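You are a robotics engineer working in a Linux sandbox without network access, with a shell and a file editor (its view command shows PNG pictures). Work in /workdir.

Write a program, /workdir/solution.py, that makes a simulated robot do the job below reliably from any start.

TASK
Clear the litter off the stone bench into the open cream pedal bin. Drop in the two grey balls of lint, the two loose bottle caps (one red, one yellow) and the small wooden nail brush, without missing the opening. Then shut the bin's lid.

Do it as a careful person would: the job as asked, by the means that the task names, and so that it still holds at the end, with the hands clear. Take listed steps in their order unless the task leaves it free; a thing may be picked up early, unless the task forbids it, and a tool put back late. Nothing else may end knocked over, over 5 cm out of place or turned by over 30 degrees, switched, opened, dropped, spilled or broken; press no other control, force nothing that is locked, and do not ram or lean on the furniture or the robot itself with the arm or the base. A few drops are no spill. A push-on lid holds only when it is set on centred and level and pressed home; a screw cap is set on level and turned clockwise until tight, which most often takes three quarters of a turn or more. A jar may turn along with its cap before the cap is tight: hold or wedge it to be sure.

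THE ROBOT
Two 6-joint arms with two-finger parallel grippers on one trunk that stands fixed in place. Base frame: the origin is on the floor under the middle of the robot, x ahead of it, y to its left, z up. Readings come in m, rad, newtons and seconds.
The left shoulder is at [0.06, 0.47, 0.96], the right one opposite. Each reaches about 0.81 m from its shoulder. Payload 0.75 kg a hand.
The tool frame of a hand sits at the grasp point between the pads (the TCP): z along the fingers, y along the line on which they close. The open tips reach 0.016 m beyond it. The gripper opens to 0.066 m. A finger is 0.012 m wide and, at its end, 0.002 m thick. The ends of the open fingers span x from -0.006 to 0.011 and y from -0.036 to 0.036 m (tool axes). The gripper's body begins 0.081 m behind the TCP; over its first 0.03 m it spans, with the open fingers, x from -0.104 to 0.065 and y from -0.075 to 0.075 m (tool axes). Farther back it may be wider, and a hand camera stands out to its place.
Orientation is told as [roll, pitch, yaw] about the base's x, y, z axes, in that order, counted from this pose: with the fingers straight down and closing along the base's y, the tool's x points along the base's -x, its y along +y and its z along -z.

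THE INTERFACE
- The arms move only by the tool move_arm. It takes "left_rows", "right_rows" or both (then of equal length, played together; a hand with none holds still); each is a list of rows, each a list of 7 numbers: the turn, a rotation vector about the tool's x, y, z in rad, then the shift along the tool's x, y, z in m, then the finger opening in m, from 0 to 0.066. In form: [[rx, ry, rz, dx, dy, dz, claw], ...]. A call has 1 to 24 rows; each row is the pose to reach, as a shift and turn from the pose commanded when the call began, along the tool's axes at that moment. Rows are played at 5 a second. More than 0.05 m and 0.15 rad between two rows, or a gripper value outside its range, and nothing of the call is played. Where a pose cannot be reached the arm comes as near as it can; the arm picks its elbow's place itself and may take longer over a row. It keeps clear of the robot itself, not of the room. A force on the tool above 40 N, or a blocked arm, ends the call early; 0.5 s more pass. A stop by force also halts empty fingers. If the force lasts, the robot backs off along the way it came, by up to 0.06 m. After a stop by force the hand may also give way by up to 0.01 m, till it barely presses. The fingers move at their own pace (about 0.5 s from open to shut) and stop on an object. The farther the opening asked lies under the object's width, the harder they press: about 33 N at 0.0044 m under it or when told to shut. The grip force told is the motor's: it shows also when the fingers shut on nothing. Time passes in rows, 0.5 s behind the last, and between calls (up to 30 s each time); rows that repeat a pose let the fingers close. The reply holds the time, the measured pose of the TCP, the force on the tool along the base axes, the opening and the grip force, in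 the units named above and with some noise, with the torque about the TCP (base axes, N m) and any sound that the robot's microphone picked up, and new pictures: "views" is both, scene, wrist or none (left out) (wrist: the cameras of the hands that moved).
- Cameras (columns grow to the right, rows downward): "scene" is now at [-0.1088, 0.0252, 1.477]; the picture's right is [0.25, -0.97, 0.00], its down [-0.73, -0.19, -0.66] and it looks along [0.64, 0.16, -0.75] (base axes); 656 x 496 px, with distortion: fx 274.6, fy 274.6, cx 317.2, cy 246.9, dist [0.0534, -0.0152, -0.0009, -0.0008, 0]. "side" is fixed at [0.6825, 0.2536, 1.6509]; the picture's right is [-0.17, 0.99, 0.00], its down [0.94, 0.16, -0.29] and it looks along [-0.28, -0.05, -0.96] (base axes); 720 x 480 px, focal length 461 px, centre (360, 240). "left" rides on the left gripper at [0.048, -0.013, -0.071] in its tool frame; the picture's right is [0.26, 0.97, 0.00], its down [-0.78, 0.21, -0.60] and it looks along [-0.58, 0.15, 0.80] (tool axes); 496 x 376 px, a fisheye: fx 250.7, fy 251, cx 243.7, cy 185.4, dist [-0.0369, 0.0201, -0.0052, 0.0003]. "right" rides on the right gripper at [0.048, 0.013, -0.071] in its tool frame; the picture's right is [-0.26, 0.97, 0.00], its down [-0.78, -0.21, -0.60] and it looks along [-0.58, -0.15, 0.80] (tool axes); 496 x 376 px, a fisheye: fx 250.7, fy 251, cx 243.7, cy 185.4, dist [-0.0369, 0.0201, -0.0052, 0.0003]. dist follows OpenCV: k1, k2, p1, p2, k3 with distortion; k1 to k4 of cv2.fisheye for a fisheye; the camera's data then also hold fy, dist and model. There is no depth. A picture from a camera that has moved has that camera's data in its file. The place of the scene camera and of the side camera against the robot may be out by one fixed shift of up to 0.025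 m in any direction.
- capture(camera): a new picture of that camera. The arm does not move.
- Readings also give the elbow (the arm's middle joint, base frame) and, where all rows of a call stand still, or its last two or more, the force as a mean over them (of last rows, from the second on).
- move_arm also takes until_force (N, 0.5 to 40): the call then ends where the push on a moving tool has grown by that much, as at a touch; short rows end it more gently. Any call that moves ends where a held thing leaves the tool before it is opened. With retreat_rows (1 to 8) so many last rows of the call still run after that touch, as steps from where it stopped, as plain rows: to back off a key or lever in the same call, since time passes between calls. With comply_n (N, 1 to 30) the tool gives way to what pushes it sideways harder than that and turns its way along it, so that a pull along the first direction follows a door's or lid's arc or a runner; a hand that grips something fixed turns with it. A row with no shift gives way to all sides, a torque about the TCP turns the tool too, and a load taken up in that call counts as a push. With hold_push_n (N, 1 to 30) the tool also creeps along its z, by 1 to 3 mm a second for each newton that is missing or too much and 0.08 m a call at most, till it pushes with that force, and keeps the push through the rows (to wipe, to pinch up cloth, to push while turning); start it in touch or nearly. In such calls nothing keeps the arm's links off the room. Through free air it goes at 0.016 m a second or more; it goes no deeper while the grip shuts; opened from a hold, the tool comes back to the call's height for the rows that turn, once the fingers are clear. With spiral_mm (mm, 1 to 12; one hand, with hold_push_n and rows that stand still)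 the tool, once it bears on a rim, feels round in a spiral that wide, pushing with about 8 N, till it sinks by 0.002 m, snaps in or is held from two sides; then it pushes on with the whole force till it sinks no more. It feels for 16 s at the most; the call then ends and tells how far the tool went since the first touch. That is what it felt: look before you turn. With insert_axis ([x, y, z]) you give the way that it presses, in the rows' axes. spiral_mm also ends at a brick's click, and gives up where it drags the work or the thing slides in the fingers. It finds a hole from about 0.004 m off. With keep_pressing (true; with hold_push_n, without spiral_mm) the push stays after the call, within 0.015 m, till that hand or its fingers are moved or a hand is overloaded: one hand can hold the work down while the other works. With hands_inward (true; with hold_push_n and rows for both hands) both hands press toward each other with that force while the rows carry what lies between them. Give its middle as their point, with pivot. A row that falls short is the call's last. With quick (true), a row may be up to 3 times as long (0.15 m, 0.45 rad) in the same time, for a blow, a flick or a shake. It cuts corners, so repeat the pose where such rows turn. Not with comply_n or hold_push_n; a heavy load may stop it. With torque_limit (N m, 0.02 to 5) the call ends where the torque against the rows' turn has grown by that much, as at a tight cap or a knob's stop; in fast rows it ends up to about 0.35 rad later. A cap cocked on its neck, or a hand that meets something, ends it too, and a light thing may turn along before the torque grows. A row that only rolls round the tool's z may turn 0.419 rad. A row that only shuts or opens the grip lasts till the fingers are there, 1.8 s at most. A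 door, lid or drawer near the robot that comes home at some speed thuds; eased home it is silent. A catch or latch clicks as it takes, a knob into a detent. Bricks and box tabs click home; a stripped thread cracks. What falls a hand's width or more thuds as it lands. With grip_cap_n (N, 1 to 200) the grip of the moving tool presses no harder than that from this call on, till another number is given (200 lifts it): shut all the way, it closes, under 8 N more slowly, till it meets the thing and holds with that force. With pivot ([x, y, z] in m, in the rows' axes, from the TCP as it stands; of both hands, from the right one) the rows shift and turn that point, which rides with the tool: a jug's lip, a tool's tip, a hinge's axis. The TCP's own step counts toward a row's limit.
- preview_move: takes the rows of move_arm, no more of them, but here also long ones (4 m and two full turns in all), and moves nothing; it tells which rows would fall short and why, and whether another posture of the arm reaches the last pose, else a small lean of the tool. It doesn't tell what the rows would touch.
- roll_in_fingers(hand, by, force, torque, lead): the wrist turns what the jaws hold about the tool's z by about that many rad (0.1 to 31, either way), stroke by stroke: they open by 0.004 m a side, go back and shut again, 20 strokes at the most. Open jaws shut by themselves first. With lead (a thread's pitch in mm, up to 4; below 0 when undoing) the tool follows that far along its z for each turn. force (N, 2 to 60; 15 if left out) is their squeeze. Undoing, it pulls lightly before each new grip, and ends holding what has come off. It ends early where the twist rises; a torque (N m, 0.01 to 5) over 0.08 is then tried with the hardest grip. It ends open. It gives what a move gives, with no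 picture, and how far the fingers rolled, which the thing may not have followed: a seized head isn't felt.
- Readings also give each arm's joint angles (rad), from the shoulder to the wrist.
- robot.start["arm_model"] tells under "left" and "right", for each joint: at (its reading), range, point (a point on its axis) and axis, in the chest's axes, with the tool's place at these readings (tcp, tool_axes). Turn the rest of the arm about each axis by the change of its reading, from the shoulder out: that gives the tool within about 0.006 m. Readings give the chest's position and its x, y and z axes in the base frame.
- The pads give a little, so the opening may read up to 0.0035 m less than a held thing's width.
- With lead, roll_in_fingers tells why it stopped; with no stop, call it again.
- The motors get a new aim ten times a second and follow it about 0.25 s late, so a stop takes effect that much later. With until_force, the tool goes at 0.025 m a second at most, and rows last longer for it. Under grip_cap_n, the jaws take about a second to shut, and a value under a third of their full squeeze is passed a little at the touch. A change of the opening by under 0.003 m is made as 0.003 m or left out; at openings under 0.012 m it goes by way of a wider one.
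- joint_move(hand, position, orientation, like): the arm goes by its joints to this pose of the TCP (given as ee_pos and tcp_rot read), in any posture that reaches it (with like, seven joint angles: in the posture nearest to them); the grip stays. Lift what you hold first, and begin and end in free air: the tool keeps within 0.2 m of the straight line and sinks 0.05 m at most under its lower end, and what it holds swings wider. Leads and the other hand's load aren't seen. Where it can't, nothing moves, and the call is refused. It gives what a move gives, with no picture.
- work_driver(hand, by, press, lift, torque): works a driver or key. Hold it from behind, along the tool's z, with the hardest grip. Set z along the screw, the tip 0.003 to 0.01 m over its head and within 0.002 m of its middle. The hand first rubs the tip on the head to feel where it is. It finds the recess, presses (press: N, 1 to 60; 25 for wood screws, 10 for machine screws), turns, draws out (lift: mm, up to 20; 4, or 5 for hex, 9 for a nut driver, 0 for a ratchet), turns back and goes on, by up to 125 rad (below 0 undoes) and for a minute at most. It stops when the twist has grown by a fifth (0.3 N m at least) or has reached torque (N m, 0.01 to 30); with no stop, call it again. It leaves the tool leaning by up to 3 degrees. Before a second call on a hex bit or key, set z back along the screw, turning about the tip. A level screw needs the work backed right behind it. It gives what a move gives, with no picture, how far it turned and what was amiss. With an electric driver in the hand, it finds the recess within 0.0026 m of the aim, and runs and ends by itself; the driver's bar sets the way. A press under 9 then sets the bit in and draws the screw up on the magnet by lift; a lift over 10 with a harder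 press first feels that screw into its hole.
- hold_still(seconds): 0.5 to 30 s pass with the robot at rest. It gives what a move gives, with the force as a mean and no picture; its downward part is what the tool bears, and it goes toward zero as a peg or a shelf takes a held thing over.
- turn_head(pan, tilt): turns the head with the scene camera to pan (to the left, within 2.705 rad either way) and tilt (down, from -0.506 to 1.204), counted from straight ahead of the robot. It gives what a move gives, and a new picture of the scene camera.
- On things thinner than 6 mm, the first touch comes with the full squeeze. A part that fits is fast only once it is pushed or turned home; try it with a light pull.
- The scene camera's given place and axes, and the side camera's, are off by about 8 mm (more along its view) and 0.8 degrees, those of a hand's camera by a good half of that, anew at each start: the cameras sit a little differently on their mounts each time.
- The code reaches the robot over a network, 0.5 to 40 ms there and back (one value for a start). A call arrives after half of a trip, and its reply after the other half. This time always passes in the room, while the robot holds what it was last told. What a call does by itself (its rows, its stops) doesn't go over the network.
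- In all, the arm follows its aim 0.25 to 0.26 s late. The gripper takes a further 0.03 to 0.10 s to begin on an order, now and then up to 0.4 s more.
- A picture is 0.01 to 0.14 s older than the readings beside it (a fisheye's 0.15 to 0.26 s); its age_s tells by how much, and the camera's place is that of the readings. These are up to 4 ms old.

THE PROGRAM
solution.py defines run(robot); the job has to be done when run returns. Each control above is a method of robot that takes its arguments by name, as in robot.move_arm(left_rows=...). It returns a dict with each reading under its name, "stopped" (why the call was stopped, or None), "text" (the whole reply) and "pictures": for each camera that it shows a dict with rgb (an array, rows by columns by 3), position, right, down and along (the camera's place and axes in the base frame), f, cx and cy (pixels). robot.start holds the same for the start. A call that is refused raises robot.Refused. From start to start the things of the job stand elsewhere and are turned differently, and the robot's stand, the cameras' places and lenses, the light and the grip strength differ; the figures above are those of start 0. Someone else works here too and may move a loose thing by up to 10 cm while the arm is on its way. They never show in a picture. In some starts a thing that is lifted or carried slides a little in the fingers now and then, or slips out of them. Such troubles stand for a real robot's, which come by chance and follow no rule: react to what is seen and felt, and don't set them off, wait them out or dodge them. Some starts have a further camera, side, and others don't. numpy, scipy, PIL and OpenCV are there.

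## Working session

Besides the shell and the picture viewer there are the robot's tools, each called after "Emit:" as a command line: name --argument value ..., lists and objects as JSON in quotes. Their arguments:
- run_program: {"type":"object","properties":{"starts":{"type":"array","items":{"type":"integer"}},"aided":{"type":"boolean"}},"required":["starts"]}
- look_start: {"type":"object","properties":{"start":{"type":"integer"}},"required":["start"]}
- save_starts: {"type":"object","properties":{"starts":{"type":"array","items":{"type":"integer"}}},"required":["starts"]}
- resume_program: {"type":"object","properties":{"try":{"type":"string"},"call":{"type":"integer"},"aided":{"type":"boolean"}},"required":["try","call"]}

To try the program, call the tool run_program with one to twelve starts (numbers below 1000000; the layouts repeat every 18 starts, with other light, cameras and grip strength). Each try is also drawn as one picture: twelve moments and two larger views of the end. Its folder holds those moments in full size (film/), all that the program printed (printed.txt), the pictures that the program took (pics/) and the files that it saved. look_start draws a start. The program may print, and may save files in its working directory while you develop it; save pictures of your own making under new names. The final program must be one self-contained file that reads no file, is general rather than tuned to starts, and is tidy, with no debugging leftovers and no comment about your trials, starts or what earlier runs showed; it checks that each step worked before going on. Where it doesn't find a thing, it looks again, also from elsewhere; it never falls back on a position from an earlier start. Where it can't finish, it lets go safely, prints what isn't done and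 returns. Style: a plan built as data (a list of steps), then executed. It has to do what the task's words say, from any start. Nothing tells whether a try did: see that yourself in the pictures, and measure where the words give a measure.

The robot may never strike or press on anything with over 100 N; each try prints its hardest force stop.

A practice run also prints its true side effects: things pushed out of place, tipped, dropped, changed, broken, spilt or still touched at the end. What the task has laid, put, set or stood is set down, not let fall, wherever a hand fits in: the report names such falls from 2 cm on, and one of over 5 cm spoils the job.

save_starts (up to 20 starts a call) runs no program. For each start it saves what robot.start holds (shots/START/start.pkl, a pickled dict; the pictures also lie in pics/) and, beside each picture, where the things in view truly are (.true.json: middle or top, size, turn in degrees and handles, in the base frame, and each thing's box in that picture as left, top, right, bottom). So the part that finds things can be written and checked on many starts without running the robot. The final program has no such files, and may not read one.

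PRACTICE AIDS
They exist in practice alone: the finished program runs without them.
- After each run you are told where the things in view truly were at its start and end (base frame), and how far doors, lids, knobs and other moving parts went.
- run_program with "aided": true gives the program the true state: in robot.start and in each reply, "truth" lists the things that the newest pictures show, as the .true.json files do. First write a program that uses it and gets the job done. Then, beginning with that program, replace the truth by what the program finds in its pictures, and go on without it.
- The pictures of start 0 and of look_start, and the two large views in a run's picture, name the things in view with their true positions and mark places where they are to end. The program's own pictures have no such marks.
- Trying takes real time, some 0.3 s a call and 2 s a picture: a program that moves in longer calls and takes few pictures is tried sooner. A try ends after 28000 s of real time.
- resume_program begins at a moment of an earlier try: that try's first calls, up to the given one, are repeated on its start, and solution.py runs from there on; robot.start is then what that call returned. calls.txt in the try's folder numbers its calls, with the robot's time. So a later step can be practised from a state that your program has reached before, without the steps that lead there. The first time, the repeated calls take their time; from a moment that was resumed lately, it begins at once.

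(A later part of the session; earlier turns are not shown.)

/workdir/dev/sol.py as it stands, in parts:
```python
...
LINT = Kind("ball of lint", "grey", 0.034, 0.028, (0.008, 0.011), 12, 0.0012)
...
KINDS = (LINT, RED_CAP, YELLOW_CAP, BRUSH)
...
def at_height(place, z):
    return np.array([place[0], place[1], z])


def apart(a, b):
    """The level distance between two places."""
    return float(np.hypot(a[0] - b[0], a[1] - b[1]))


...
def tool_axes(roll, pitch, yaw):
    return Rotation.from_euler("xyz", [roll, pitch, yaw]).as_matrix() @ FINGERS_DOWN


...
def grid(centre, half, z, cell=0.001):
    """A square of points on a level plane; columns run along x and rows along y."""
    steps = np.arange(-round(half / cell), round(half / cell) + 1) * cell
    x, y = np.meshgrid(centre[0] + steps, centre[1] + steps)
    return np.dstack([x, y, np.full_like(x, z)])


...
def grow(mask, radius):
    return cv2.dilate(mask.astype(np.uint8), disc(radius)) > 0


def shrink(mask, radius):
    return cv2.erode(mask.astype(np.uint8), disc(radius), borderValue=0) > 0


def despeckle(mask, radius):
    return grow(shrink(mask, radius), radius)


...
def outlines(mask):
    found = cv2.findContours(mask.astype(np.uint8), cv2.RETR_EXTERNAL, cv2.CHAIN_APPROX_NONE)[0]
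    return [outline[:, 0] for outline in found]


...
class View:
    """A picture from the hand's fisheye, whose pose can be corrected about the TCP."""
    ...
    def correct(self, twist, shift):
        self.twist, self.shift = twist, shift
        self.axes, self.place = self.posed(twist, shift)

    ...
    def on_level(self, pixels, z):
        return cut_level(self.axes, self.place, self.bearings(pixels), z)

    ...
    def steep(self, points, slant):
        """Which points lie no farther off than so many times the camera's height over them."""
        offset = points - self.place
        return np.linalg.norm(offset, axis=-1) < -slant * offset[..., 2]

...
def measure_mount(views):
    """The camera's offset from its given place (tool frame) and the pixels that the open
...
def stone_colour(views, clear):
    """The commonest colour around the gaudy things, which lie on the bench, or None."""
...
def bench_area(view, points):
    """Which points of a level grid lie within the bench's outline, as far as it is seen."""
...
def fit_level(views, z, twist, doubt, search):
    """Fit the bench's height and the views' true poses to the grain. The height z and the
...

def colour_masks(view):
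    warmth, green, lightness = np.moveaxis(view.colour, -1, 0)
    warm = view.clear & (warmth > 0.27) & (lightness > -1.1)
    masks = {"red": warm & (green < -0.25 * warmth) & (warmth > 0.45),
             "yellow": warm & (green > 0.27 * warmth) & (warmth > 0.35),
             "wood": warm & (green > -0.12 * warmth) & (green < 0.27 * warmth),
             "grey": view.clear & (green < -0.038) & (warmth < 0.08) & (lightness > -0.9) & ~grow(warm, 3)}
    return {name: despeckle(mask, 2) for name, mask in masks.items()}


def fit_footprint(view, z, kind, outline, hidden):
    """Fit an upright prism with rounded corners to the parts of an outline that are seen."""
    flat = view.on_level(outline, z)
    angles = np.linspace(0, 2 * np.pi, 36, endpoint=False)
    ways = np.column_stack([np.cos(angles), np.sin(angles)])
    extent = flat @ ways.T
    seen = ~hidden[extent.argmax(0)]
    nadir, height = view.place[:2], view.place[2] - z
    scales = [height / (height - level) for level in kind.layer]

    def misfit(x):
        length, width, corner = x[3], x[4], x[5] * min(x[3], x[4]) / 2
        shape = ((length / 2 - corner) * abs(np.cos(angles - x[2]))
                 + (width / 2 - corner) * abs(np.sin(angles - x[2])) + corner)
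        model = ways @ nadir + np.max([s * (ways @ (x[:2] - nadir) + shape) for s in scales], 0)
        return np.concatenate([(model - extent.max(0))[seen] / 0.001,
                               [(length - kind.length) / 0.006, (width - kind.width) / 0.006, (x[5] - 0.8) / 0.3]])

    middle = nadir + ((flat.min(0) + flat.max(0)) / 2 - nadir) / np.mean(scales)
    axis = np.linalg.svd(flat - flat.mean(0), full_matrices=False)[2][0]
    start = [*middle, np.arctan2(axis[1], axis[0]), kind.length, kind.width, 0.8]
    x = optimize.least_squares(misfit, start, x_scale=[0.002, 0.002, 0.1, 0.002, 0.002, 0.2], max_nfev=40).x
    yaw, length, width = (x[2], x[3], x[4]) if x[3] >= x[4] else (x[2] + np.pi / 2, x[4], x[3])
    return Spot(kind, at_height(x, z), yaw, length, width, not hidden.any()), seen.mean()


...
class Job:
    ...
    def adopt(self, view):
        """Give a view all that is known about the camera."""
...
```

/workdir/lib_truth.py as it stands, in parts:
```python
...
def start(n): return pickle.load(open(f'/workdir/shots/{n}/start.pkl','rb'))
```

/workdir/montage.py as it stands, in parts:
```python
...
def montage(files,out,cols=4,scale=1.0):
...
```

```bash
cd /workdir && time python3 dev/offline.py; cat montage.py; nproc; free -g
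```

```text
runs/006_start11/log.pkl z 0.8493 [-1.2  1.7 -1.6] [0.032 0.042 5.065] 0.4
    grey[ 3 -1]36x27 grey[ 3 -1]36x27 red[ 2 -1]35x32 yellow[ 2 -1]48x44 wood[ 1 -5]92x37 yaw-1
    grey[ 4 -2]34x27 red[3 0]34x33 yellow[ 2 -1]49x47 wood[ 1 -4]92x37 yaw-1
    grey[ 2 -1]38x27 yellow[ 3 -2]50x48 wood~[ 1 -8]84x37 yaw-1
   pick z 0.8538 [-0.7  1.4 -1.4] grey[-2 -2]38x29 grey[ 2 -2]36x26 red~[-4 -5]30x21 yellow~[-3 -6]45x42
   pick z 0.854 [-1.   1.8 -1.3] grey[ 2 -2]37x28 red~[ 8 -3]25x25 yellow~[-3 -7]42x39
   pick z 0.8519 [-0.9  1.6 -1.6] grey[-40 167]36x23 grey~[-1  1]33x18 red[1 0]33x33 yellow[-1 -1]47x45
   pick z 0.8567 [-1.2  1.9 -1.5] grey[0 6]37x25 yellow[-1 -1]45x44 wood~[-11 -10]85x32 yaw1
   pick z 0.8587 [-1.4  3.  -1. ] wood~[2 0]88x33 yaw-0
   bin [([0.4, 0.121], 0.113), ([0.401, 0.127], 0.112), None, None, ([0.395, 0.118], 0.113), ([0.4, 0.12], 0.112), ([0.396, 0.125], 0.114)] 0.2
   lid [0.4, 0.13, 0.372] (np.float64(270.0), np.float64(98.0), np.float64(0.36)) 0.4
runs/006_start14/log.pkl z 0.8515 [-1.2 -0.2  0.8] [0.036 0.024 5.035] 0.3
    grey[ 2 -2]36x28 grey[ 2 -1]38x25 red[ 1 -2]33x32 yellow[ 1 -2]49x45 wood[-4 -4]92x37 yaw-1
    grey[ 2 -1]36x27 grey[ 2 -2]37x28 red[ 1 -2]33x32 yellow[ 0 -2]46x45 wood[-5 -3]91x36 yaw-1
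    grey[ 2 -1]37x27 grey~[ 2 -2]35x28 red[ 2 -2]33x32 yellow~[ 0 -3]48x43 wood[-4 -4]91x34 yaw-0
   pick z 0.8526 [-0.9 -0.7  1. ] grey[-1  0]41x30 grey[ 2 -1]35x27 red~[-2 -4]31x28 yellow~[-3 -4]46x43
   pick z 0.8577 [-0.8 -0.2  0.9] grey[0 0]35x28 red~[ 5 -6]33x30 yellow~[-6 -9]35x30 wood[-20  -8]83x30 yaw-1
   pick z 0.8504 [-0.8 -0.6  1. ] grey[1 0]36x27 red[ 0 -1]33x33 yellow[-2 -2]47x45
   pick z 0.8548 [-0.7 -0.2  0.8] grey[1 4]37x25 yellow[-1 -2]45x45 wood[-15  -1]85x33 yaw-1
   pick z 0.8589 [-1.3 -1.2  1. ] wood[-3 -2]85x32 yaw-0
   bin [([0.449, 0.176], 0.114), ([0.451, 0.175], 0.114), ([0.453, 0.167], 0.109), ([0.447, 0.174], 0.115), ([0.45, 0.169], 0.115), ([0.452, 0.174], 0.114), ([0.451, 0.179], 0.116)] 0.2
   lid [0.45, 0.18, 0.372] (np.float64(270.0), np.float64(98.0), np.float64(0.37)) 0.4
runs/006_start22/log.pkl z 0.8506 [-1.6  1.5  2. ] [0.013 0.049 4.95 ] 0.3
    grey[-2 -6]37x28 grey[-2 -5]38x26 red[-2 -6]34x32 yellow[-2 -6]49x45 wood[-8 -7]91x37 yaw-0
    grey[-2 -5]37x27 grey[-1 -5]36x27 red[-2 -6]33x33 yellow[-3 -6]49x46 wood[-7 -7]92x37 yaw1
    grey[-2 -5]38x29 grey[ 0 -6]36x29 red[-1 -6]34x32 yellow~[-3 -6]49x47 wood[-8 -7]91x35 yaw1
   pick z 0.8512 [-0.3  0.6  2. ] grey[-1 -1]43x31 grey[ 1 -1]38x30 grey~[-47  -5]49x20 red~[ 0 -2]31x28 yellow~[-1 -3]47x45
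   pick z 0.8589 [-1.   1.6  2. ] grey[-3 -2]36x28 red[ 4 -8]31x28 yellow~[ -7 -10]36x33 wood[-20  -6]82x31 yaw0
   pick z 0.8515 [-0.8  1.   2. ] grey[1 1]38x28 red[ 0 -1]33x33 yellow[-2 -2]46x45
   pick z 0.8603 [-0.7  1.4  1.9] grey[-3  7]36x25 yellow[-5 -2]43x41
   pick z 0.8563 [-1.2  0.7  2.3] grey[3 2]39x24 wood[-1 -2]88x33 yaw0
   bin [([0.441, 0.164], 0.113), ([0.445, 0.167], 0.113), ([0.441, 0.162], 0.113), ([0.445, 0.165], 0.109), ([0.444, 0.161], 0.113), ([0.445, 0.166], 0.113), ([0.447, 0.175], 0.114)] 0.2
   lid [0.45, 0.18, 0.372] (np.float64(270.0), np.float64(106.0), np.float64(0.45)) 0.4
runs/006_start34/log.pkl z 0.8494 [ 0.7  3.8 -1.8] [-0.056  0.029  5.268] 0.3
    grey[ 4 -3]36x27 grey[ 3 -3]36x25 grey[  2 -69]35x17 red[ 2 -4]33x31 yellow[ 1 -3]47x41
    grey[ 4 -2]37x28 grey[-50 317]34x19 grey[ 4 -4]35x26 grey[-49 128]32x21 red[ 2 -4]33x32 yellow[ 1 -3]49x45
    grey[ 4 -3]38x27 grey[-16 -64]36x25 grey[ 5 -4]35x27 red[ 3 -4]33x31 yellow~[ 2 -3]51x42 wood~[ 7 -5]76x31 yaw1
   pick z 0.8512 [ 1.2  3.5 -2. ] grey[ 0 -2]38x29 grey[ 2 -4]36x26 red~[-5 -4]32x23 yellow~[-1 -5]44x41
   pick z 0.8546 [ 0.7  4.  -2. ] grey~[110 -62]29x16 grey[ 1 -3]36x27 grey~[ -5 -62]39x28 red~[ 3 -6]31x26 yellow~[-6 -8]43x38
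   pick z 0.8505 [-0.3  3.8 -1.9] grey~[3 1]37x25 red[1 0]33x33 yellow[-1  1]48x46
   pick z 0.8549 [ 0.6  4.  -1.9] grey[3 5]37x24 yellow[0 0]46x45
   pick z 0.8615 [ 0.7  4.  -2.1] wood~[-6 -5]76x31 yaw-2
   bin [([0.448, 0.157], 0.114), ([0.454, 0.175], 0.113), ([0.455, 0.171], 0.112), ([0.456, 0.171], 0.113), ([0.443, 0.163], 0.113), ([0.442, 0.165], 0.112), ([0.444, 0.171], 0.113)] 0.2
   lid [0.45, 0.18, 0.372] (np.float64(276.0), np.float64(98.0), np.float64(0.39)) 0.4
runs/006_start47/log.pkl z 0.8506 [-1.1  1.3 -1.2] [0.081 0.072 4.997] 0.4
    grey[4 1]35x27 grey[4 1]35x26 red[4 0]34x32 yellow[4 0]50x46 wood[ 3 -3]93x37 yaw-2
    grey~[-2  2]32x21 grey[5 1]37x28 red[4 0]34x33 yellow[4 0]49x48 wood[ 3 -3]93x37 yaw-1
    grey[4 1]38x27 yellow[3 0]48x45
   pick z 0.8519 [-0.4  1.3 -0.8] grey[ 1 -2]42x30 grey[ 3 -1]38x28 red~[ 0 -2]31x25 yellow~[ 2 -3]47x46
   pick z 0.8546 [-0.9  1.8 -1.1] grey[ 1 -1]37x30 red~[ 5 -4]32x28
   pick z 0.8513 [-1.6  1.4 -1. ] grey~[0 1]37x24 red[ 1 -1]34x33 yellow[-1 -2]47x46
   pick z 0.8536 [-1.4  1.5 -1.1] grey[1 4]39x26 yellow[ 0 -1]46x45 wood~[-4 -7]89x34 yaw-1
   pick z 0.8581 [-1.1  2.5 -0.8] wood[ 1 -2]89x33 yaw-1
   bin [([0.402, 0.124], 0.113), ([0.401, 0.13], 0.113), None, None, ([0.4, 0.12], 0.113), ([0.402, 0.12], 0.114), ([0.4, 0.124], 0.114)] 0.2
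   lid [0.4, 0.13, 0.372] (np.float64(270.0), np.float64(98.0), np.float64(0.36)) 0.4
runs/006_start5/log.pkl z 0.8511 [-1.8  0.1  1.2] [0.128 0.049 4.919] 0.3
    grey~[ 165 -162]23x23 grey[-1 -4]37x29 grey[-1 -3]38x27 red[ 0 -5]33x31 yellow[-2 -5]49x45 wood[ -8 -11]92x34 yaw-2
    grey[-1 -3]38x27 grey[ 1 -3]36x27 grey[-51 120]37x22 red[ 0 -5]33x32 yellow[-3 -5]45x45 wood[-10 -11]90x34 yaw-2
    grey[-1 -4]37x28 grey[ 1 -4]37x28 red[ 0 -5]34x32 yellow~[-2 -5]46x43 wood~[ -9 -11]89x33 yaw-1
   pick z 0.8514 [-0.8 -1.   1.3] grey[-1 -1]42x32 grey[ 2 -1]37x28 red~[ 1 -4]33x31 yellow~[-1 -4]46x46
   pick z 0.856 [-1.  -0.5  1.2] grey[ 0 -1]37x29 red[ 4 -4]31x26 yellow~[-1 -7]46x40
   pick z 0.852 [-0.8 -0.8  1.3] grey[1 0]36x28 red[-1 -2]33x32 yellow[-3 -3]47x45 wood[-11  -8]92x32 yaw-1
   pick z 0.857 [-0.8 -0.3  1.3] grey[-1  5]36x25 yellow[-4 -2]44x43 wood[-15 -10]84x31 yaw-2
   pick z 0.8567 [-1.  -1.   1.4] 
   bin [([0.446, 0.172], 0.112), ([0.447, 0.17], 0.114), ([0.444, 0.165], 0.115), ([0.445, 0.167], 0.112), ([0.446, 0.17], 0.113), ([0.449, 0.171], 0.112), ([0.447, 0.179], 0.113)] 0.2
   lid [0.45, 0.18, 0.372] (np.float64(270.0), np.float64(98.0), np.float64(0.38)) 0.3
import sys,glob
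from PIL import Image, ImageDraw
def montage(files,out,cols=4,scale=1.0):
    ims=[Image.open(f).convert('RGB') if isinstance(f,str) else Image.fromarray(f) for f in files]
    w=int(max(i.width for i in ims)*scale);h=int(max(i.height for i in ims)*scale)
    rows=(len(ims)+cols-1)//cols
    W=Image.new('RGB',(w*cols,h*rows))
    for i,(im,f) in enumerate(zip(ims,files)):
        im=im.resize((int(im.width*scale),int(im.height*scale)),Image.LANCZOS)
        if isinstance(f,str): ImageDraw.Draw(im).text((3,3),f.split('/')[-1],fill=(255,0,255))
        W.paste(im,(w*(i%cols),h*(i//cols)))
    W.save(out)
if __name__=='__main__':
    montage(sys.argv[4:],sys.argv[1],int(sys.argv[2]),float(sys.argv[3]))
2
               total        used        free      shared  buff/cache   available
Mem:               3           0           3           0           0           3
Swap:              0           0           0
real	0m17.170s
user	0m20.472s
sys	0m0.522s
```

```bash
cd /workdir && cat > dev/show.py <<'EOF'
import sys,pickle,glob,time; sys.path.insert(0,'/workdir'); sys.path.insert(0,'/workdir/dev')
from sol import *
from montage import montage
def load(s):
    L=pickle.load(open(f'runs/006_start{s}/log.pkl','rb'))
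    class Rb: start=L[0][1]
    job=Job(Rb)
    raw=[View(r['pictures']['left'],np.array(st['left_ee_pos']),tool_axes(*st['left_tcp_rot'])) for tag,r,st in L]
    job.mount,job.clear=measure_mount(raw[:4]); job.stone=stone_colour(raw[:4],job.clear)
    vs=[job.adopt(v) for v in raw]
    return job,vs,L
def overlay(v):
    m=colour_masks(v); im=v.rgb.copy()
    for k,c in (('red',(255,0,0)),('yellow',(255,255,0)),('wood',(255,128,0)),('grey',(0,0,255))):
        cs=cv2.findContours(m[k].astype(np.uint8),cv2.RETR_LIST,cv2.CHAIN_APPROX_NONE)[0]
        cv2.drawContours(im,cs,-1,c,1)
    cs=cv2.findContours(v.stone.astype(np.uint8),cv2.RETR_EXTERNAL,cv2.CHAIN_APPROX_NONE)[0]
    cv2.drawContours(im,cs,-1,(0,255,0),1)
    return im
if __name__=='__main__':
    ims=[]
    for a in sys.argv[1:]:
        s,ks=a.split(':'); job,vs,L=load(s)
        for k in ks.split(','): ims.append(overlay(vs[int(k)]))
    montage(ims,'o.png',3,1.2)
EOF
python3 dev/show.py 34:1,2,3,12,20,21 5:1,2,21
```

```text
(no output)
```

View /workdir/o.png

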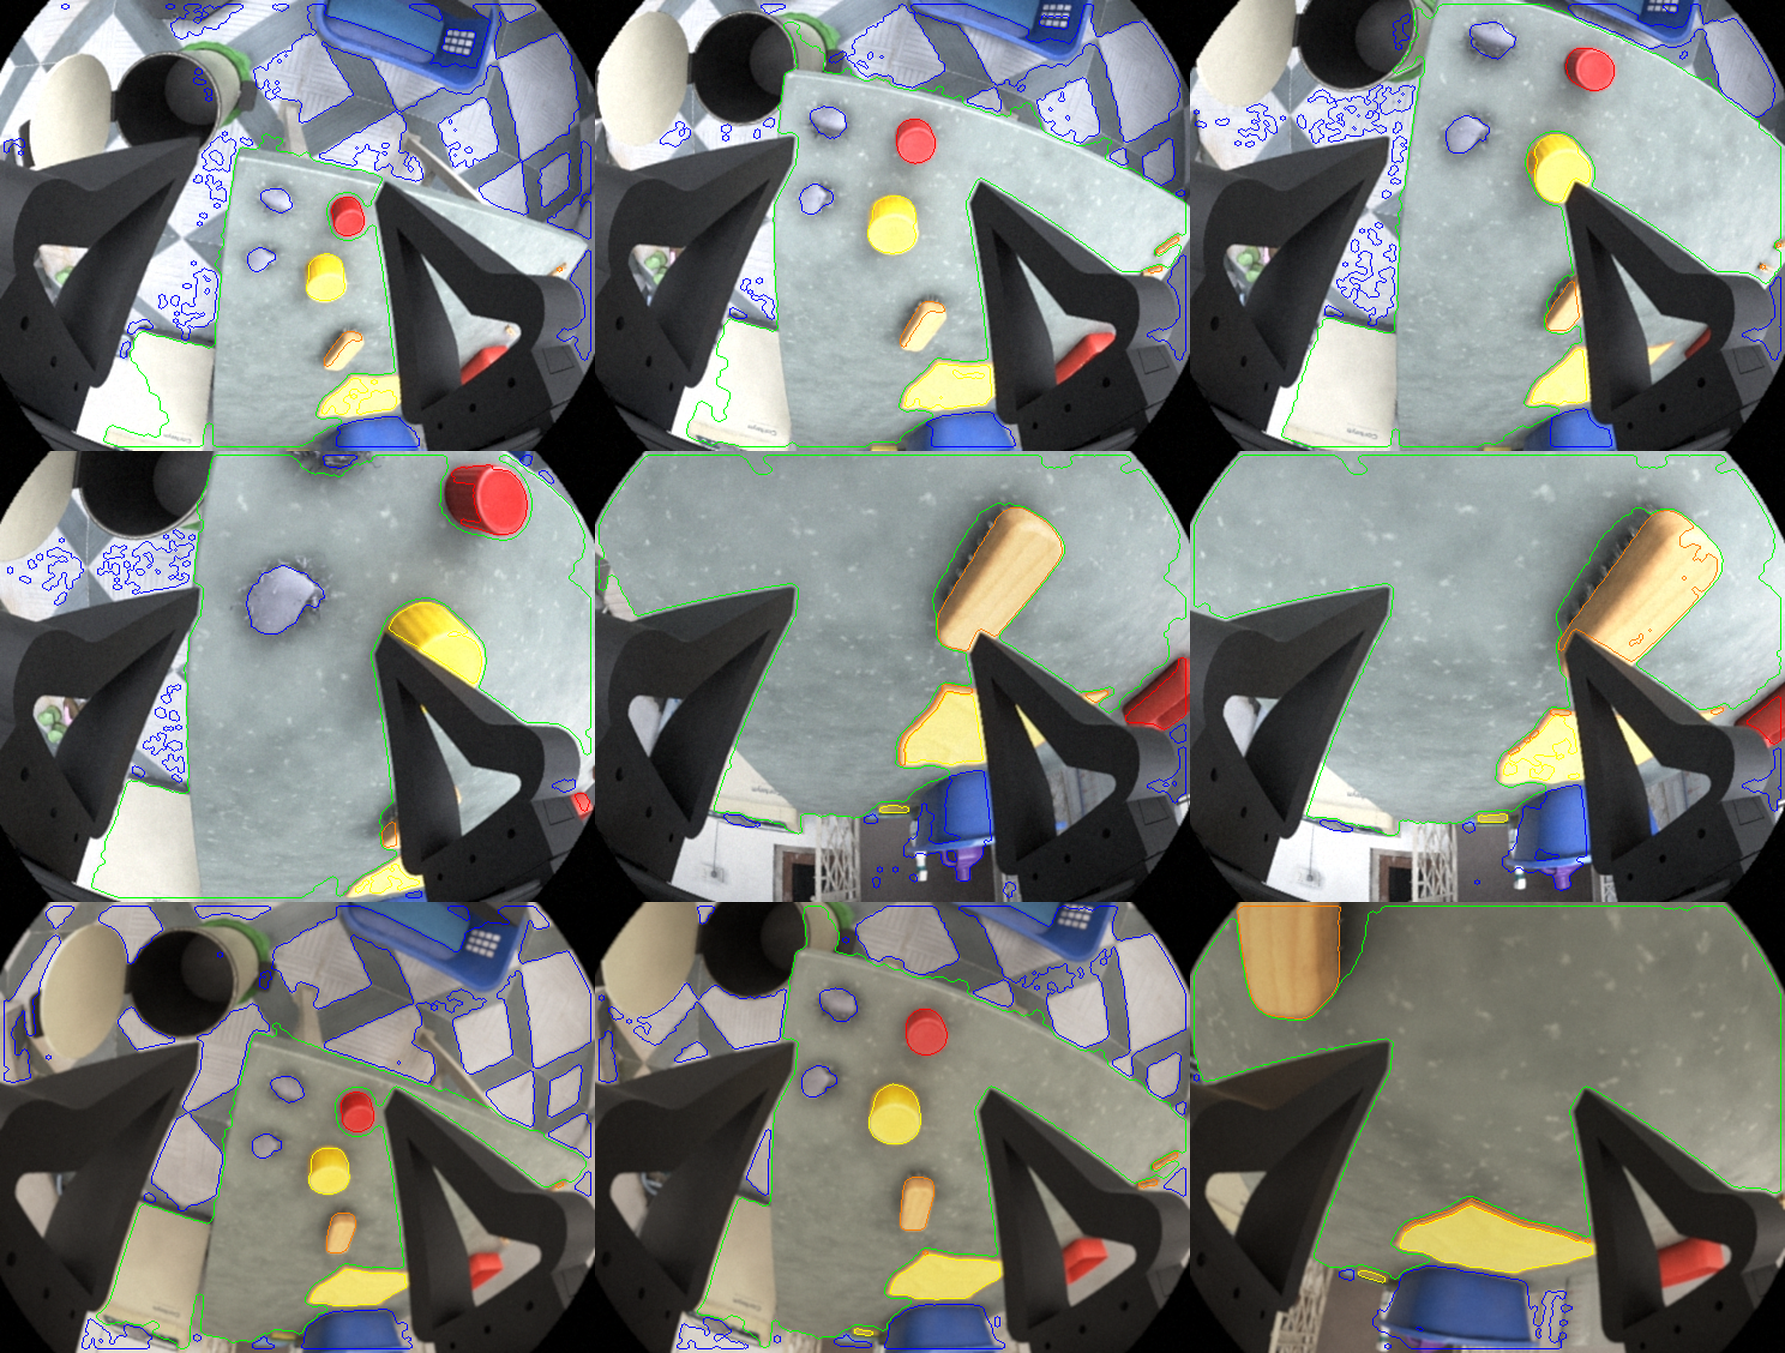

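```bash
cd /workdir && cat > dev/t7.py <<'EOF'
from show import *
job,vs,L=load(34)
v=vs[1]
np.set_printoptions(linewidth=200,precision=2,suppress=True)
print(v.rgb[280:305:3,275:300:3].reshape(-1,3)[[12,13,14,21,22,23,29,30,31,38,39,40,46,47,48,56,57]].tolist())
print(v.colour[280:305:3,275:300:3,0]);print(v.colour[280:305:3,275:300:3,1])
print('duster',v.rgb[330,300],v.colour[330,300],v.rgb[335,290],v.colour[335,290])
print('yellow',v.rgb[235,272],v.colour[235,272])
EOF
python3 dev/t7.py; ls shots | head -70 | tr '\n' ' '; ls shots/3 shots/3/pics; cat lib_truth.py
```

```text
[[144, 115, 82], [214, 174, 117], [255, 239, 181], [175, 135, 89], [255, 240, 182], [255, 255, 204], [158, 123, 82], [245, 214, 158], [255, 255, 202], [224, 189, 136], [255, 250, 190], [255, 255, 201], [197, 158, 111], [255, 248, 185], [255, 255, 198], [255, 252, 192], [253, 255, 198]]
[[ 0.    0.01  0.11  0.35  0.55  0.53  0.47  0.5   0.46]
 [ 0.01  0.07  0.32  0.56  0.56  0.39  0.31  0.32  0.36]
 [ 0.05  0.24  0.52  0.6   0.41  0.29  0.26  0.27  0.28]
 [ 0.17  0.44  0.6   0.47  0.32  0.27  0.28  0.3   0.27]
 [ 0.39  0.58  0.5   0.35  0.29  0.27  0.29  0.29  0.16]
 [ 0.55  0.55  0.39  0.31  0.28  0.28  0.28  0.19  0.05]
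 [ 0.56  0.42  0.33  0.3   0.28  0.27  0.19  0.06  0.  ]
 [ 0.44  0.33  0.3   0.29  0.27  0.2   0.07  0.01  0.  ]
 [ 0.31  0.28  0.28  0.27  0.21  0.07  0.   -0.01 -0.01]]
[[ 0.   -0.   -0.   -0.    0.03  0.06  0.08  0.07  0.06]
 [-0.   -0.   -0.    0.02  0.05  0.07  0.08  0.08  0.08]
 [-0.   -0.01  0.    0.04  0.07  0.08  0.07  0.08  0.08]
 [-0.01 -0.    0.03  0.06  0.09  0.08  0.08  0.09  0.07]
 [ 0.    0.02  0.06  0.09  0.08  0.08  0.09  0.08  0.03]
 [ 0.02  0.05  0.09  0.09  0.08  0.08  0.08  0.03  0.01]
 [ 0.04  0.08  0.09  0.09  0.08  0.07  0.04  0.01  0.  ]
 [ 0.07  0.09  0.09  0.09  0.07  0.04  0.01  0.    0.  ]
 [ 0.08  0.08  0.08  0.08  0.04  0.01 -0.    0.    0.01]]
duster [255 255 190] [0.34 0.11 0.21] [255 255 195] [0.34 0.11 0.21]
yellow [253 252 149] [0.55 0.22 0.14]
0 1 10 11 12 13 14 15 16 17 18 19 2 20 21 22 23 24 25 26 27 28 29 3 30 31 32 33 34 35 36 37 38 39 4 40 41 42 43 44 45 46 47 48 49 5 50 51 52 53 54 55 56 57 6 7 8 9 shots/3:
pics
start.pkl

shots/3/pics:
000_left.json
000_left.png
000_left.true.json
000_right.json
000_right.png
000_right.true.json
000_scene.json
000_scene.png
000_scene.true.json
000_side.json
000_side.png
000_side.true.json
import json,glob,pickle
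import numpy as np
def truth(n):
    T={}
    for f in sorted(glob.glob(f'/workdir/shots/{n}/pics/*.true.json')):
        for t in json.load(open(f))['things']:
            T[(t['name'],tuple(t['centre']))]=t
    return list(T.values())
def start(n): return pickle.load(open(f'/workdir/shots/{n}/start.pkl','rb'))
```

```bash
cd /workdir && cat > dev/t8.py <<'EOF'
import sys; sys.path.insert(0,'/workdir'); sys.path.insert(0,'/workdir/dev')
from sol import *
import lib_truth
from montage import montage
np.set_printoptions(linewidth=200,precision=2,suppress=True)
rows=[]
for s in range(58):
    st=lib_truth.start(s)
    v=View(st['pictures']['left'],np.array(st['left_ee_pos']),tool_axes(*st['left_tcp_rot']))
    clear=v.rgb.max(2)>np.percentile(v.rgb.max(2),45)*0.6
    c=stone_colour([v],clear)
    rows.append((c[2],s,c,v))
rows.sort(key=lambda r:r[0])
print([(r[1],round(float(r[0]),2)) for r in rows])
print(np.array([r[2] for r in rows]).min(0),np.array([r[2] for r in rows]).max(0))
montage([r[3].rgb for r in rows[:3]+rows[-6:]],'o.png',3,1.0)
EOF
python3 dev/t8.py
```

```text
[(17, 4.78), (20, 4.8), (29, 4.81), (10, 4.82), (12, 4.85), (27, 4.86), (35, 4.87), (25, 4.87), (2, 4.88), (0, 4.89), (28, 4.89), (22, 4.9), (21, 4.91), (43, 4.91), (6, 4.91), (3, 4.92), (54, 4.92), (41, 4.93), (5, 4.93), (18, 4.94), (51, 4.97), (9, 4.98), (46, 4.98), (26, 4.98), (23, 4.99), (15, 5.0), (13, 5.01), (48, 5.02), (24, 5.02), (53, 5.03), (50, 5.03), (57, 5.04), (45, 5.05), (55, 5.06), (47, 5.06), (42, 5.07), (49, 5.08), (7, 5.08), (4, 5.08), (32, 5.08), (11, 5.09), (33, 5.09), (39, 5.1), (14, 5.11), (37, 5.11), (40, 5.11), (52, 5.13), (36, 5.14), (8, 5.15), (56, 5.16), (30, 5.16), (16, 5.16), (19, 5.17), (1, 5.17), (44, 5.18), (31, 5.2), (38, 5.23), (34, 5.27)]
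[-0.1   0.01  4.78] [0.15 0.07 5.27]
```

View /workdir/o.png

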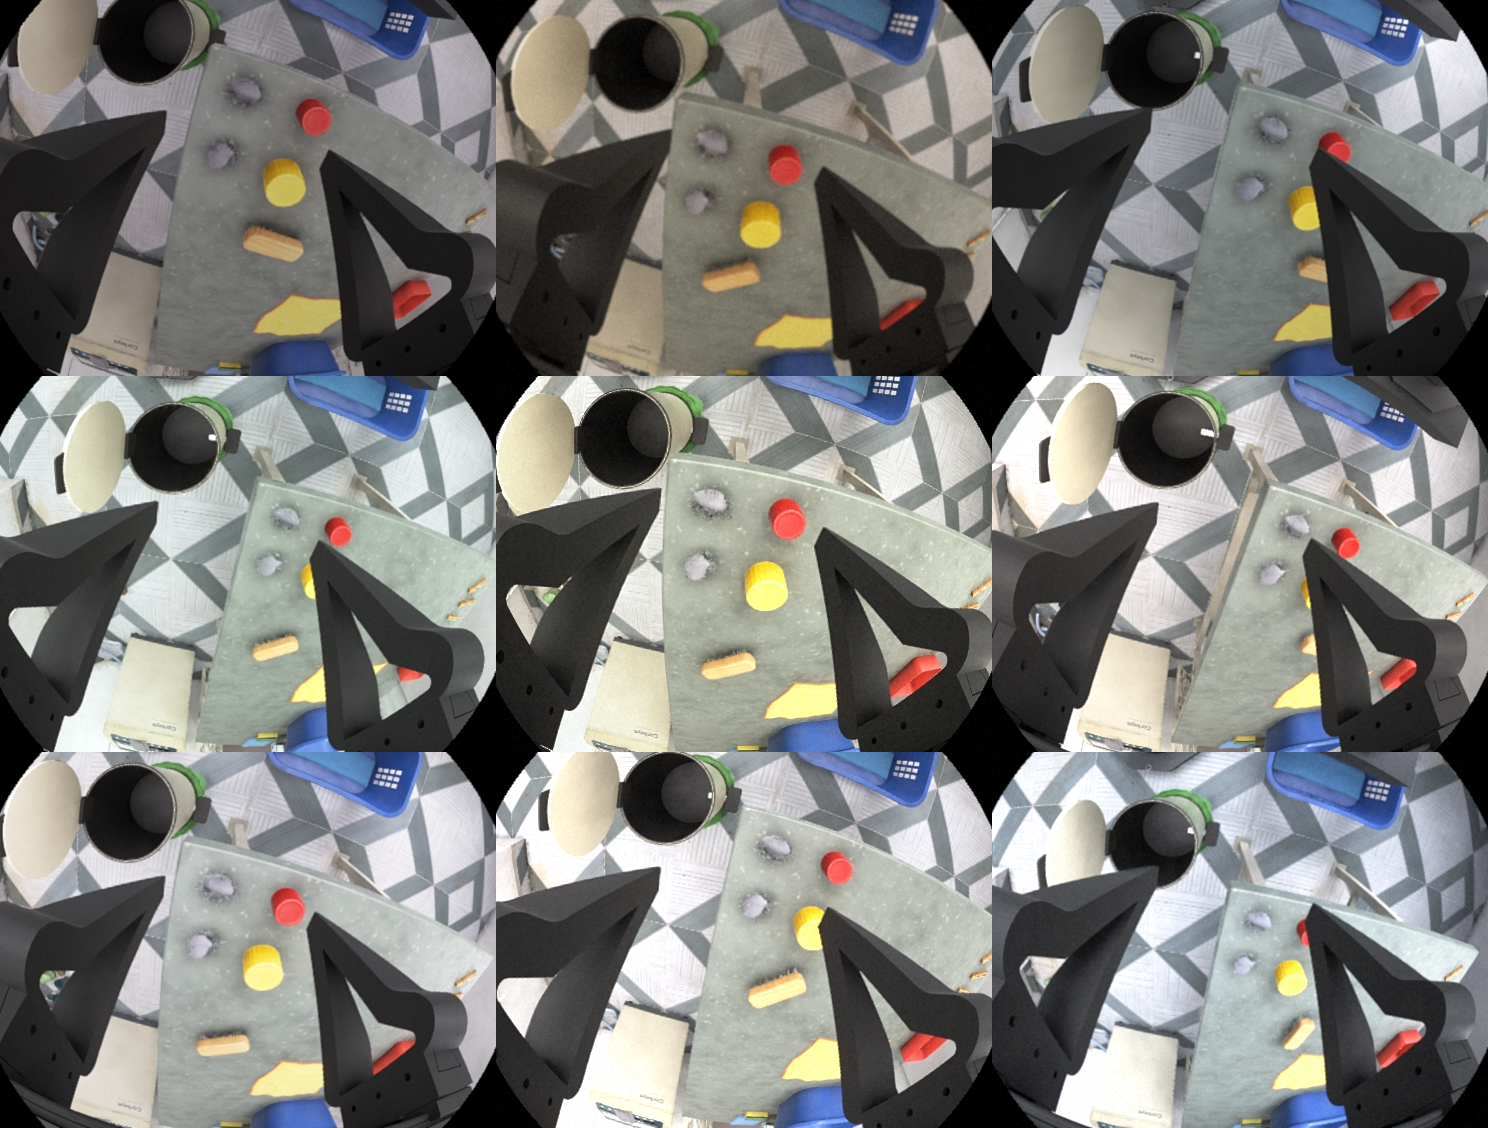

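```bash
cd /workdir && python3 - <<'EOF'
import re
p='dev/sol.py'; s=open(p).read()
old=s[s.index('def colour_masks(view):'):s.index('def fit_footprint')]
new='''def colour_masks(view):
    warmth, green, lightness = np.moveaxis(view.colour, -1, 0)
    glaring = grow(cv2.blur(view.rgb[..., 1], (3, 3)) > 240, 2)
    warm = view.clear & (warmth > np.where(glaring, 0.17, 0.27)) & (lightness > -1.1)
    # An overexposed spot has lost its hue, and takes that of the warm spots around it.
    trusted = np.where(glaring, 0.01, 1.0) * warm
    around = cv2.GaussianBlur(green * trusted, (0, 0), 8) / (cv2.GaussianBlur(warmth * trusted, (0, 0), 8) + 1e-9)
    hue = np.where(glaring, around, green / np.maximum(warmth, 0.1))
    masks = {"red": warm & (hue < -0.25) & (warmth > 0.45),
             "yellow": warm & (hue > 0.27) & (warmth > 0.35),
             "wood": warm & (hue > -0.12) & (hue < 0.27),
             "grey": view.clear & (green < -0.038) & (warmth < 0.08) & (lightness > -0.9) & ~grow(warm, 3)}
    return {name: despeckle(mask, 2) for name, mask in masks.items()}


def stone_around(view, outline):
    """How much of what shows around an outline is stone."""
    shape = cv2.fillPoly(np.zeros(view.stone.shape, np.uint8), [outline], 1)
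    gap = 3 + len(outline) // 50
    ring = grow(shape, gap + 4) & ~grow(shape, gap) & view.clear
    return view.stone[ring].mean() if ring.any() else 0.0


'''
s=s.replace(old,new)
open(p,'w').write(s)
EOF
cat > dev/t9.py <<'EOF'
from show import *
import lib_truth
def cands(view,z):
    cell = 0.002
    points = grid(view.place, 0.6, z, cell)
    bench = bench_area(view, points)
    near_bench = grow(bench, 6)
    rim = ~shrink(view.clear, 3)
    masks = colour_masks(view)
    for kind in KINDS:
        for outline in outlines(masks[kind.colour]):
            if not 24 < len(outline) < 900: continue
            middle = at_height(view.on_level(outline.mean(0), z)[0], z)
            if not view.steep(middle, 2.6): continue
            spot, share = fit_footprint(view, z, kind, outline, rim[outline[:, 1], outline[:, 0]])
            j, i = np.clip(np.round((spot.place - points[0, 0])[:2] / cell).astype(int), 0, len(bench) - 1)
            on_bench = (bench if kind is LINT else near_bench)[i, j]
            sized = 0.6 < spot.length / kind.length < 1.5 and 0.55 < spot.width / kind.width < 1.5
            if on_bench and sized and share > 0.5:
                yield spot,stone_around(view,outline),share
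def near(s,T):
    nm={'ball of lint':'ball of lint','nail brush':'nail brush'}.get(s.kind.name,'lid')
    return min([1]+[apart(t['centre'],s.place) for t in T if t['name']==nm])
R=[]
for s in (5,11,14,22,34,47):
    job,vs,L=load(s)
    z=fit_level(vs[1:4],0.85,job.twist,(0.05,0.08),12); tw=np.median([v.twist for v in vs[1:4]],0)
    for k,v in enumerate(vs):
        v.correct(tw,np.zeros(3))
        for sp,ring,share in cands(v,0.85): R.append((sp.kind.colour,near(sp,L[k][1]['truth'])<0.03,round(ring,2),round(share,2),s,k,round(sp.length*1000),round(sp.width*1000),sp.whole))
for c in ('grey','red','yellow','wood'):
    T=sorted([r for r in R if r[0]==c and r[1]],key=lambda r:r[2]); F=sorted([r for r in R if r[0]==c and not r[1]],key=lambda r:-r[2])
    print(c,len(T),'true lowest',[tuple(map(float,r[2:])) for r in T[:6]]);print('   false',len(F),[tuple(map(float,r[2:])) for r in F[:10]])
EOF
python3 dev/t9.py; python3 dev/show.py 34:1,2,3,19,20,21
```

```text
grey 147 true lowest [(0.08, 1.0, 22.0, 21.0, 42.0, 26.0, 1.0), (0.52, 1.0, 22.0, 19.0, 36.0, 33.0, 1.0), (0.73, 1.0, 22.0, 20.0, 42.0, 25.0, 1.0), (0.75, 0.58, 34.0, 11.0, 27.0, 22.0, 0.0), (0.82, 1.0, 14.0, 15.0, 36.0, 27.0, 1.0), (0.84, 1.0, 5.0, 18.0, 39.0, 27.0, 1.0)]
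   false 19 [(0.56, 0.72, 11.0, 16.0, 51.0, 36.0, 0.0), (0.55, 0.86, 22.0, 9.0, 49.0, 20.0, 0.0), (0.49, 1.0, 34.0, 2.0, 34.0, 19.0, 1.0), (0.45, 1.0, 11.0, 15.0, 36.0, 23.0, 1.0), (0.44, 1.0, 5.0, 2.0, 37.0, 22.0, 1.0), (0.43, 1.0, 34.0, 2.0, 32.0, 21.0, 1.0), (0.41, 1.0, 14.0, 4.0, 47.0, 17.0, 1.0), (0.4, 1.0, 5.0, 20.0, 22.0, 16.0, 1.0), (0.35, 0.61, 5.0, 1.0, 23.0, 23.0, 0.0), (0.3, 0.56, 34.0, 7.0, 30.0, 18.0, 0.0)]
red 73 true lowest [(0.7, 0.53, 11.0, 12.0, 33.0, 26.0, 0.0), (0.71, 0.86, 47.0, 12.0, 32.0, 29.0, 0.0), (0.72, 0.92, 34.0, 12.0, 31.0, 27.0, 0.0), (0.73, 1.0, 5.0, 12.0, 33.0, 28.0, 1.0), (0.84, 1.0, 22.0, 14.0, 34.0, 33.0, 1.0), (0.85, 0.72, 11.0, 11.0, 32.0, 30.0, 0.0)]
   false 0 []
yellow 97 true lowest [(0.78, 0.75, 5.0, 0.0, 49.0, 47.0, 0.0), (0.79, 0.64, 22.0, 19.0, 41.0, 35.0, 0.0), (0.8, 0.78, 5.0, 9.0, 46.0, 44.0, 0.0), (0.8, 0.94, 34.0, 10.0, 47.0, 36.0, 0.0), (0.81, 1.0, 11.0, 3.0, 48.0, 40.0, 1.0), (0.81, 0.86, 11.0, 10.0, 47.0, 38.0, 0.0)]
   false 1 [(0.0, 0.58, 34.0, 16.0, 73.0, 29.0, 0.0)]
wood 88 true lowest [(0.41, 1.0, 5.0, 0.0, 91.0, 32.0, 1.0), (0.68, 0.67, 22.0, 15.0, 66.0, 40.0, 0.0), (0.71, 0.81, 34.0, 8.0, 89.0, 31.0, 0.0), (0.72, 0.78, 34.0, 21.0, 88.0, 39.0, 0.0), (0.76, 0.81, 34.0, 20.0, 99.0, 37.0, 0.0), (0.77, 1.0, 14.0, 18.0, 90.0, 37.0, 1.0)]
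   false 1 [(0.97, 0.92, 34.0, 0.0, 91.0, 33.0, 0.0)]
```

View /workdir/o.png

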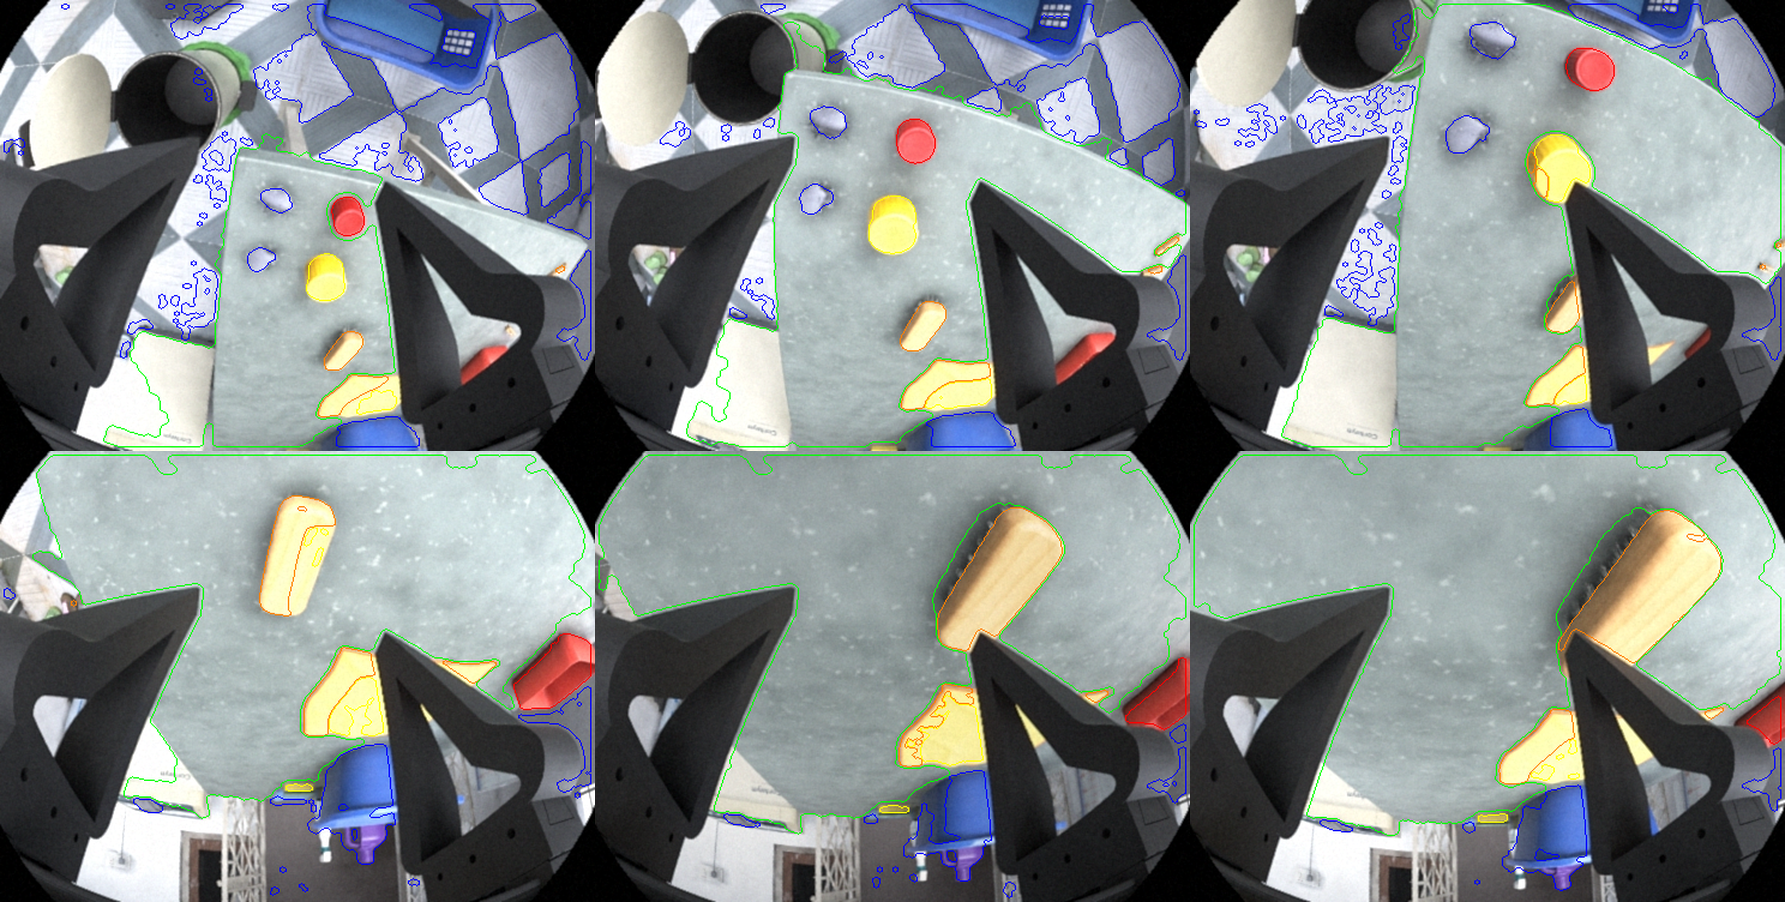

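```bash
cd /workdir && python3 - <<'EOF'
p='dev/sol.py'; s=open(p).read()
old=s[s.index('    glaring = grow('):s.index('    masks = {"red"')]
new='''    glaring = grow(cv2.blur(view.rgb[..., 0], (3, 3)) > 248, 1)
    warm = view.clear & (warmth > np.where(glaring, 0.17, 0.27)) & (lightness > -1.1)
    # An overexposed spot has lost its hue, and takes that of the patch it belongs to.
    patches = ndimage.label(warm)[0]
    weight = np.where(glaring, 0.002, 1.0) * warm
    greens, warmths = (np.bincount(patches.ravel(), (weight * part).ravel()) for part in (green, warmth))
    hue = np.where(glaring, (greens / (warmths + 1e-9))[patches], green / np.maximum(warmth, 0.1))
'''
s=s.replace(old,new)
open(p,'w').write(s)
EOF
python3 dev/t9.py; python3 dev/show.py 34:0,3,19,21 22:19,21 5:0 11:16 22:9
```

```text
grey 147 true lowest [(0.08, 1.0, 22.0, 21.0, 42.0, 26.0, 1.0), (0.52, 1.0, 22.0, 19.0, 36.0, 33.0, 1.0), (0.73, 1.0, 22.0, 20.0, 42.0, 25.0, 1.0), (0.75, 0.58, 34.0, 11.0, 27.0, 22.0, 0.0), (0.82, 1.0, 14.0, 15.0, 36.0, 27.0, 1.0), (0.84, 1.0, 5.0, 18.0, 39.0, 27.0, 1.0)]
   false 19 [(0.56, 0.72, 11.0, 16.0, 51.0, 36.0, 0.0), (0.55, 0.86, 22.0, 9.0, 49.0, 20.0, 0.0), (0.49, 1.0, 34.0, 2.0, 34.0, 19.0, 1.0), (0.45, 1.0, 11.0, 15.0, 36.0, 23.0, 1.0), (0.44, 1.0, 5.0, 2.0, 37.0, 22.0, 1.0), (0.43, 1.0, 34.0, 2.0, 32.0, 21.0, 1.0), (0.41, 1.0, 14.0, 4.0, 47.0, 17.0, 1.0), (0.4, 1.0, 5.0, 20.0, 22.0, 16.0, 1.0), (0.35, 0.61, 5.0, 1.0, 23.0, 23.0, 0.0), (0.3, 0.56, 34.0, 7.0, 30.0, 18.0, 0.0)]
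red 73 true lowest [(0.7, 0.53, 11.0, 12.0, 33.0, 26.0, 0.0), (0.71, 0.86, 47.0, 12.0, 32.0, 29.0, 0.0), (0.72, 0.92, 34.0, 12.0, 31.0, 27.0, 0.0), (0.73, 1.0, 5.0, 12.0, 33.0, 28.0, 1.0), (0.84, 1.0, 22.0, 14.0, 34.0, 33.0, 1.0), (0.85, 0.72, 11.0, 11.0, 32.0, 30.0, 0.0)]
   false 0 []
yellow 96 true lowest [(0.78, 0.75, 5.0, 0.0, 49.0, 47.0, 0.0), (0.8, 0.78, 5.0, 9.0, 46.0, 44.0, 0.0), (0.86, 1.0, 34.0, 0.0, 46.0, 40.0, 1.0), (0.87, 0.72, 11.0, 11.0, 45.0, 30.0, 0.0), (0.89, 0.81, 14.0, 19.0, 49.0, 42.0, 0.0), (0.89, 0.67, 34.0, 11.0, 42.0, 36.0, 0.0)]
   false 0 []
wood 87 true lowest [(0.41, 1.0, 5.0, 0.0, 91.0, 32.0, 1.0), (0.68, 0.67, 22.0, 15.0, 66.0, 40.0, 0.0), (0.71, 0.81, 34.0, 8.0, 88.0, 30.0, 0.0), (0.72, 0.78, 34.0, 21.0, 88.0, 38.0, 0.0), (0.76, 0.81, 34.0, 20.0, 99.0, 37.0, 0.0), (0.77, 1.0, 14.0, 18.0, 90.0, 37.0, 1.0)]
   false 1 [(0.98, 1.0, 34.0, 0.0, 86.0, 31.0, 1.0)]
```

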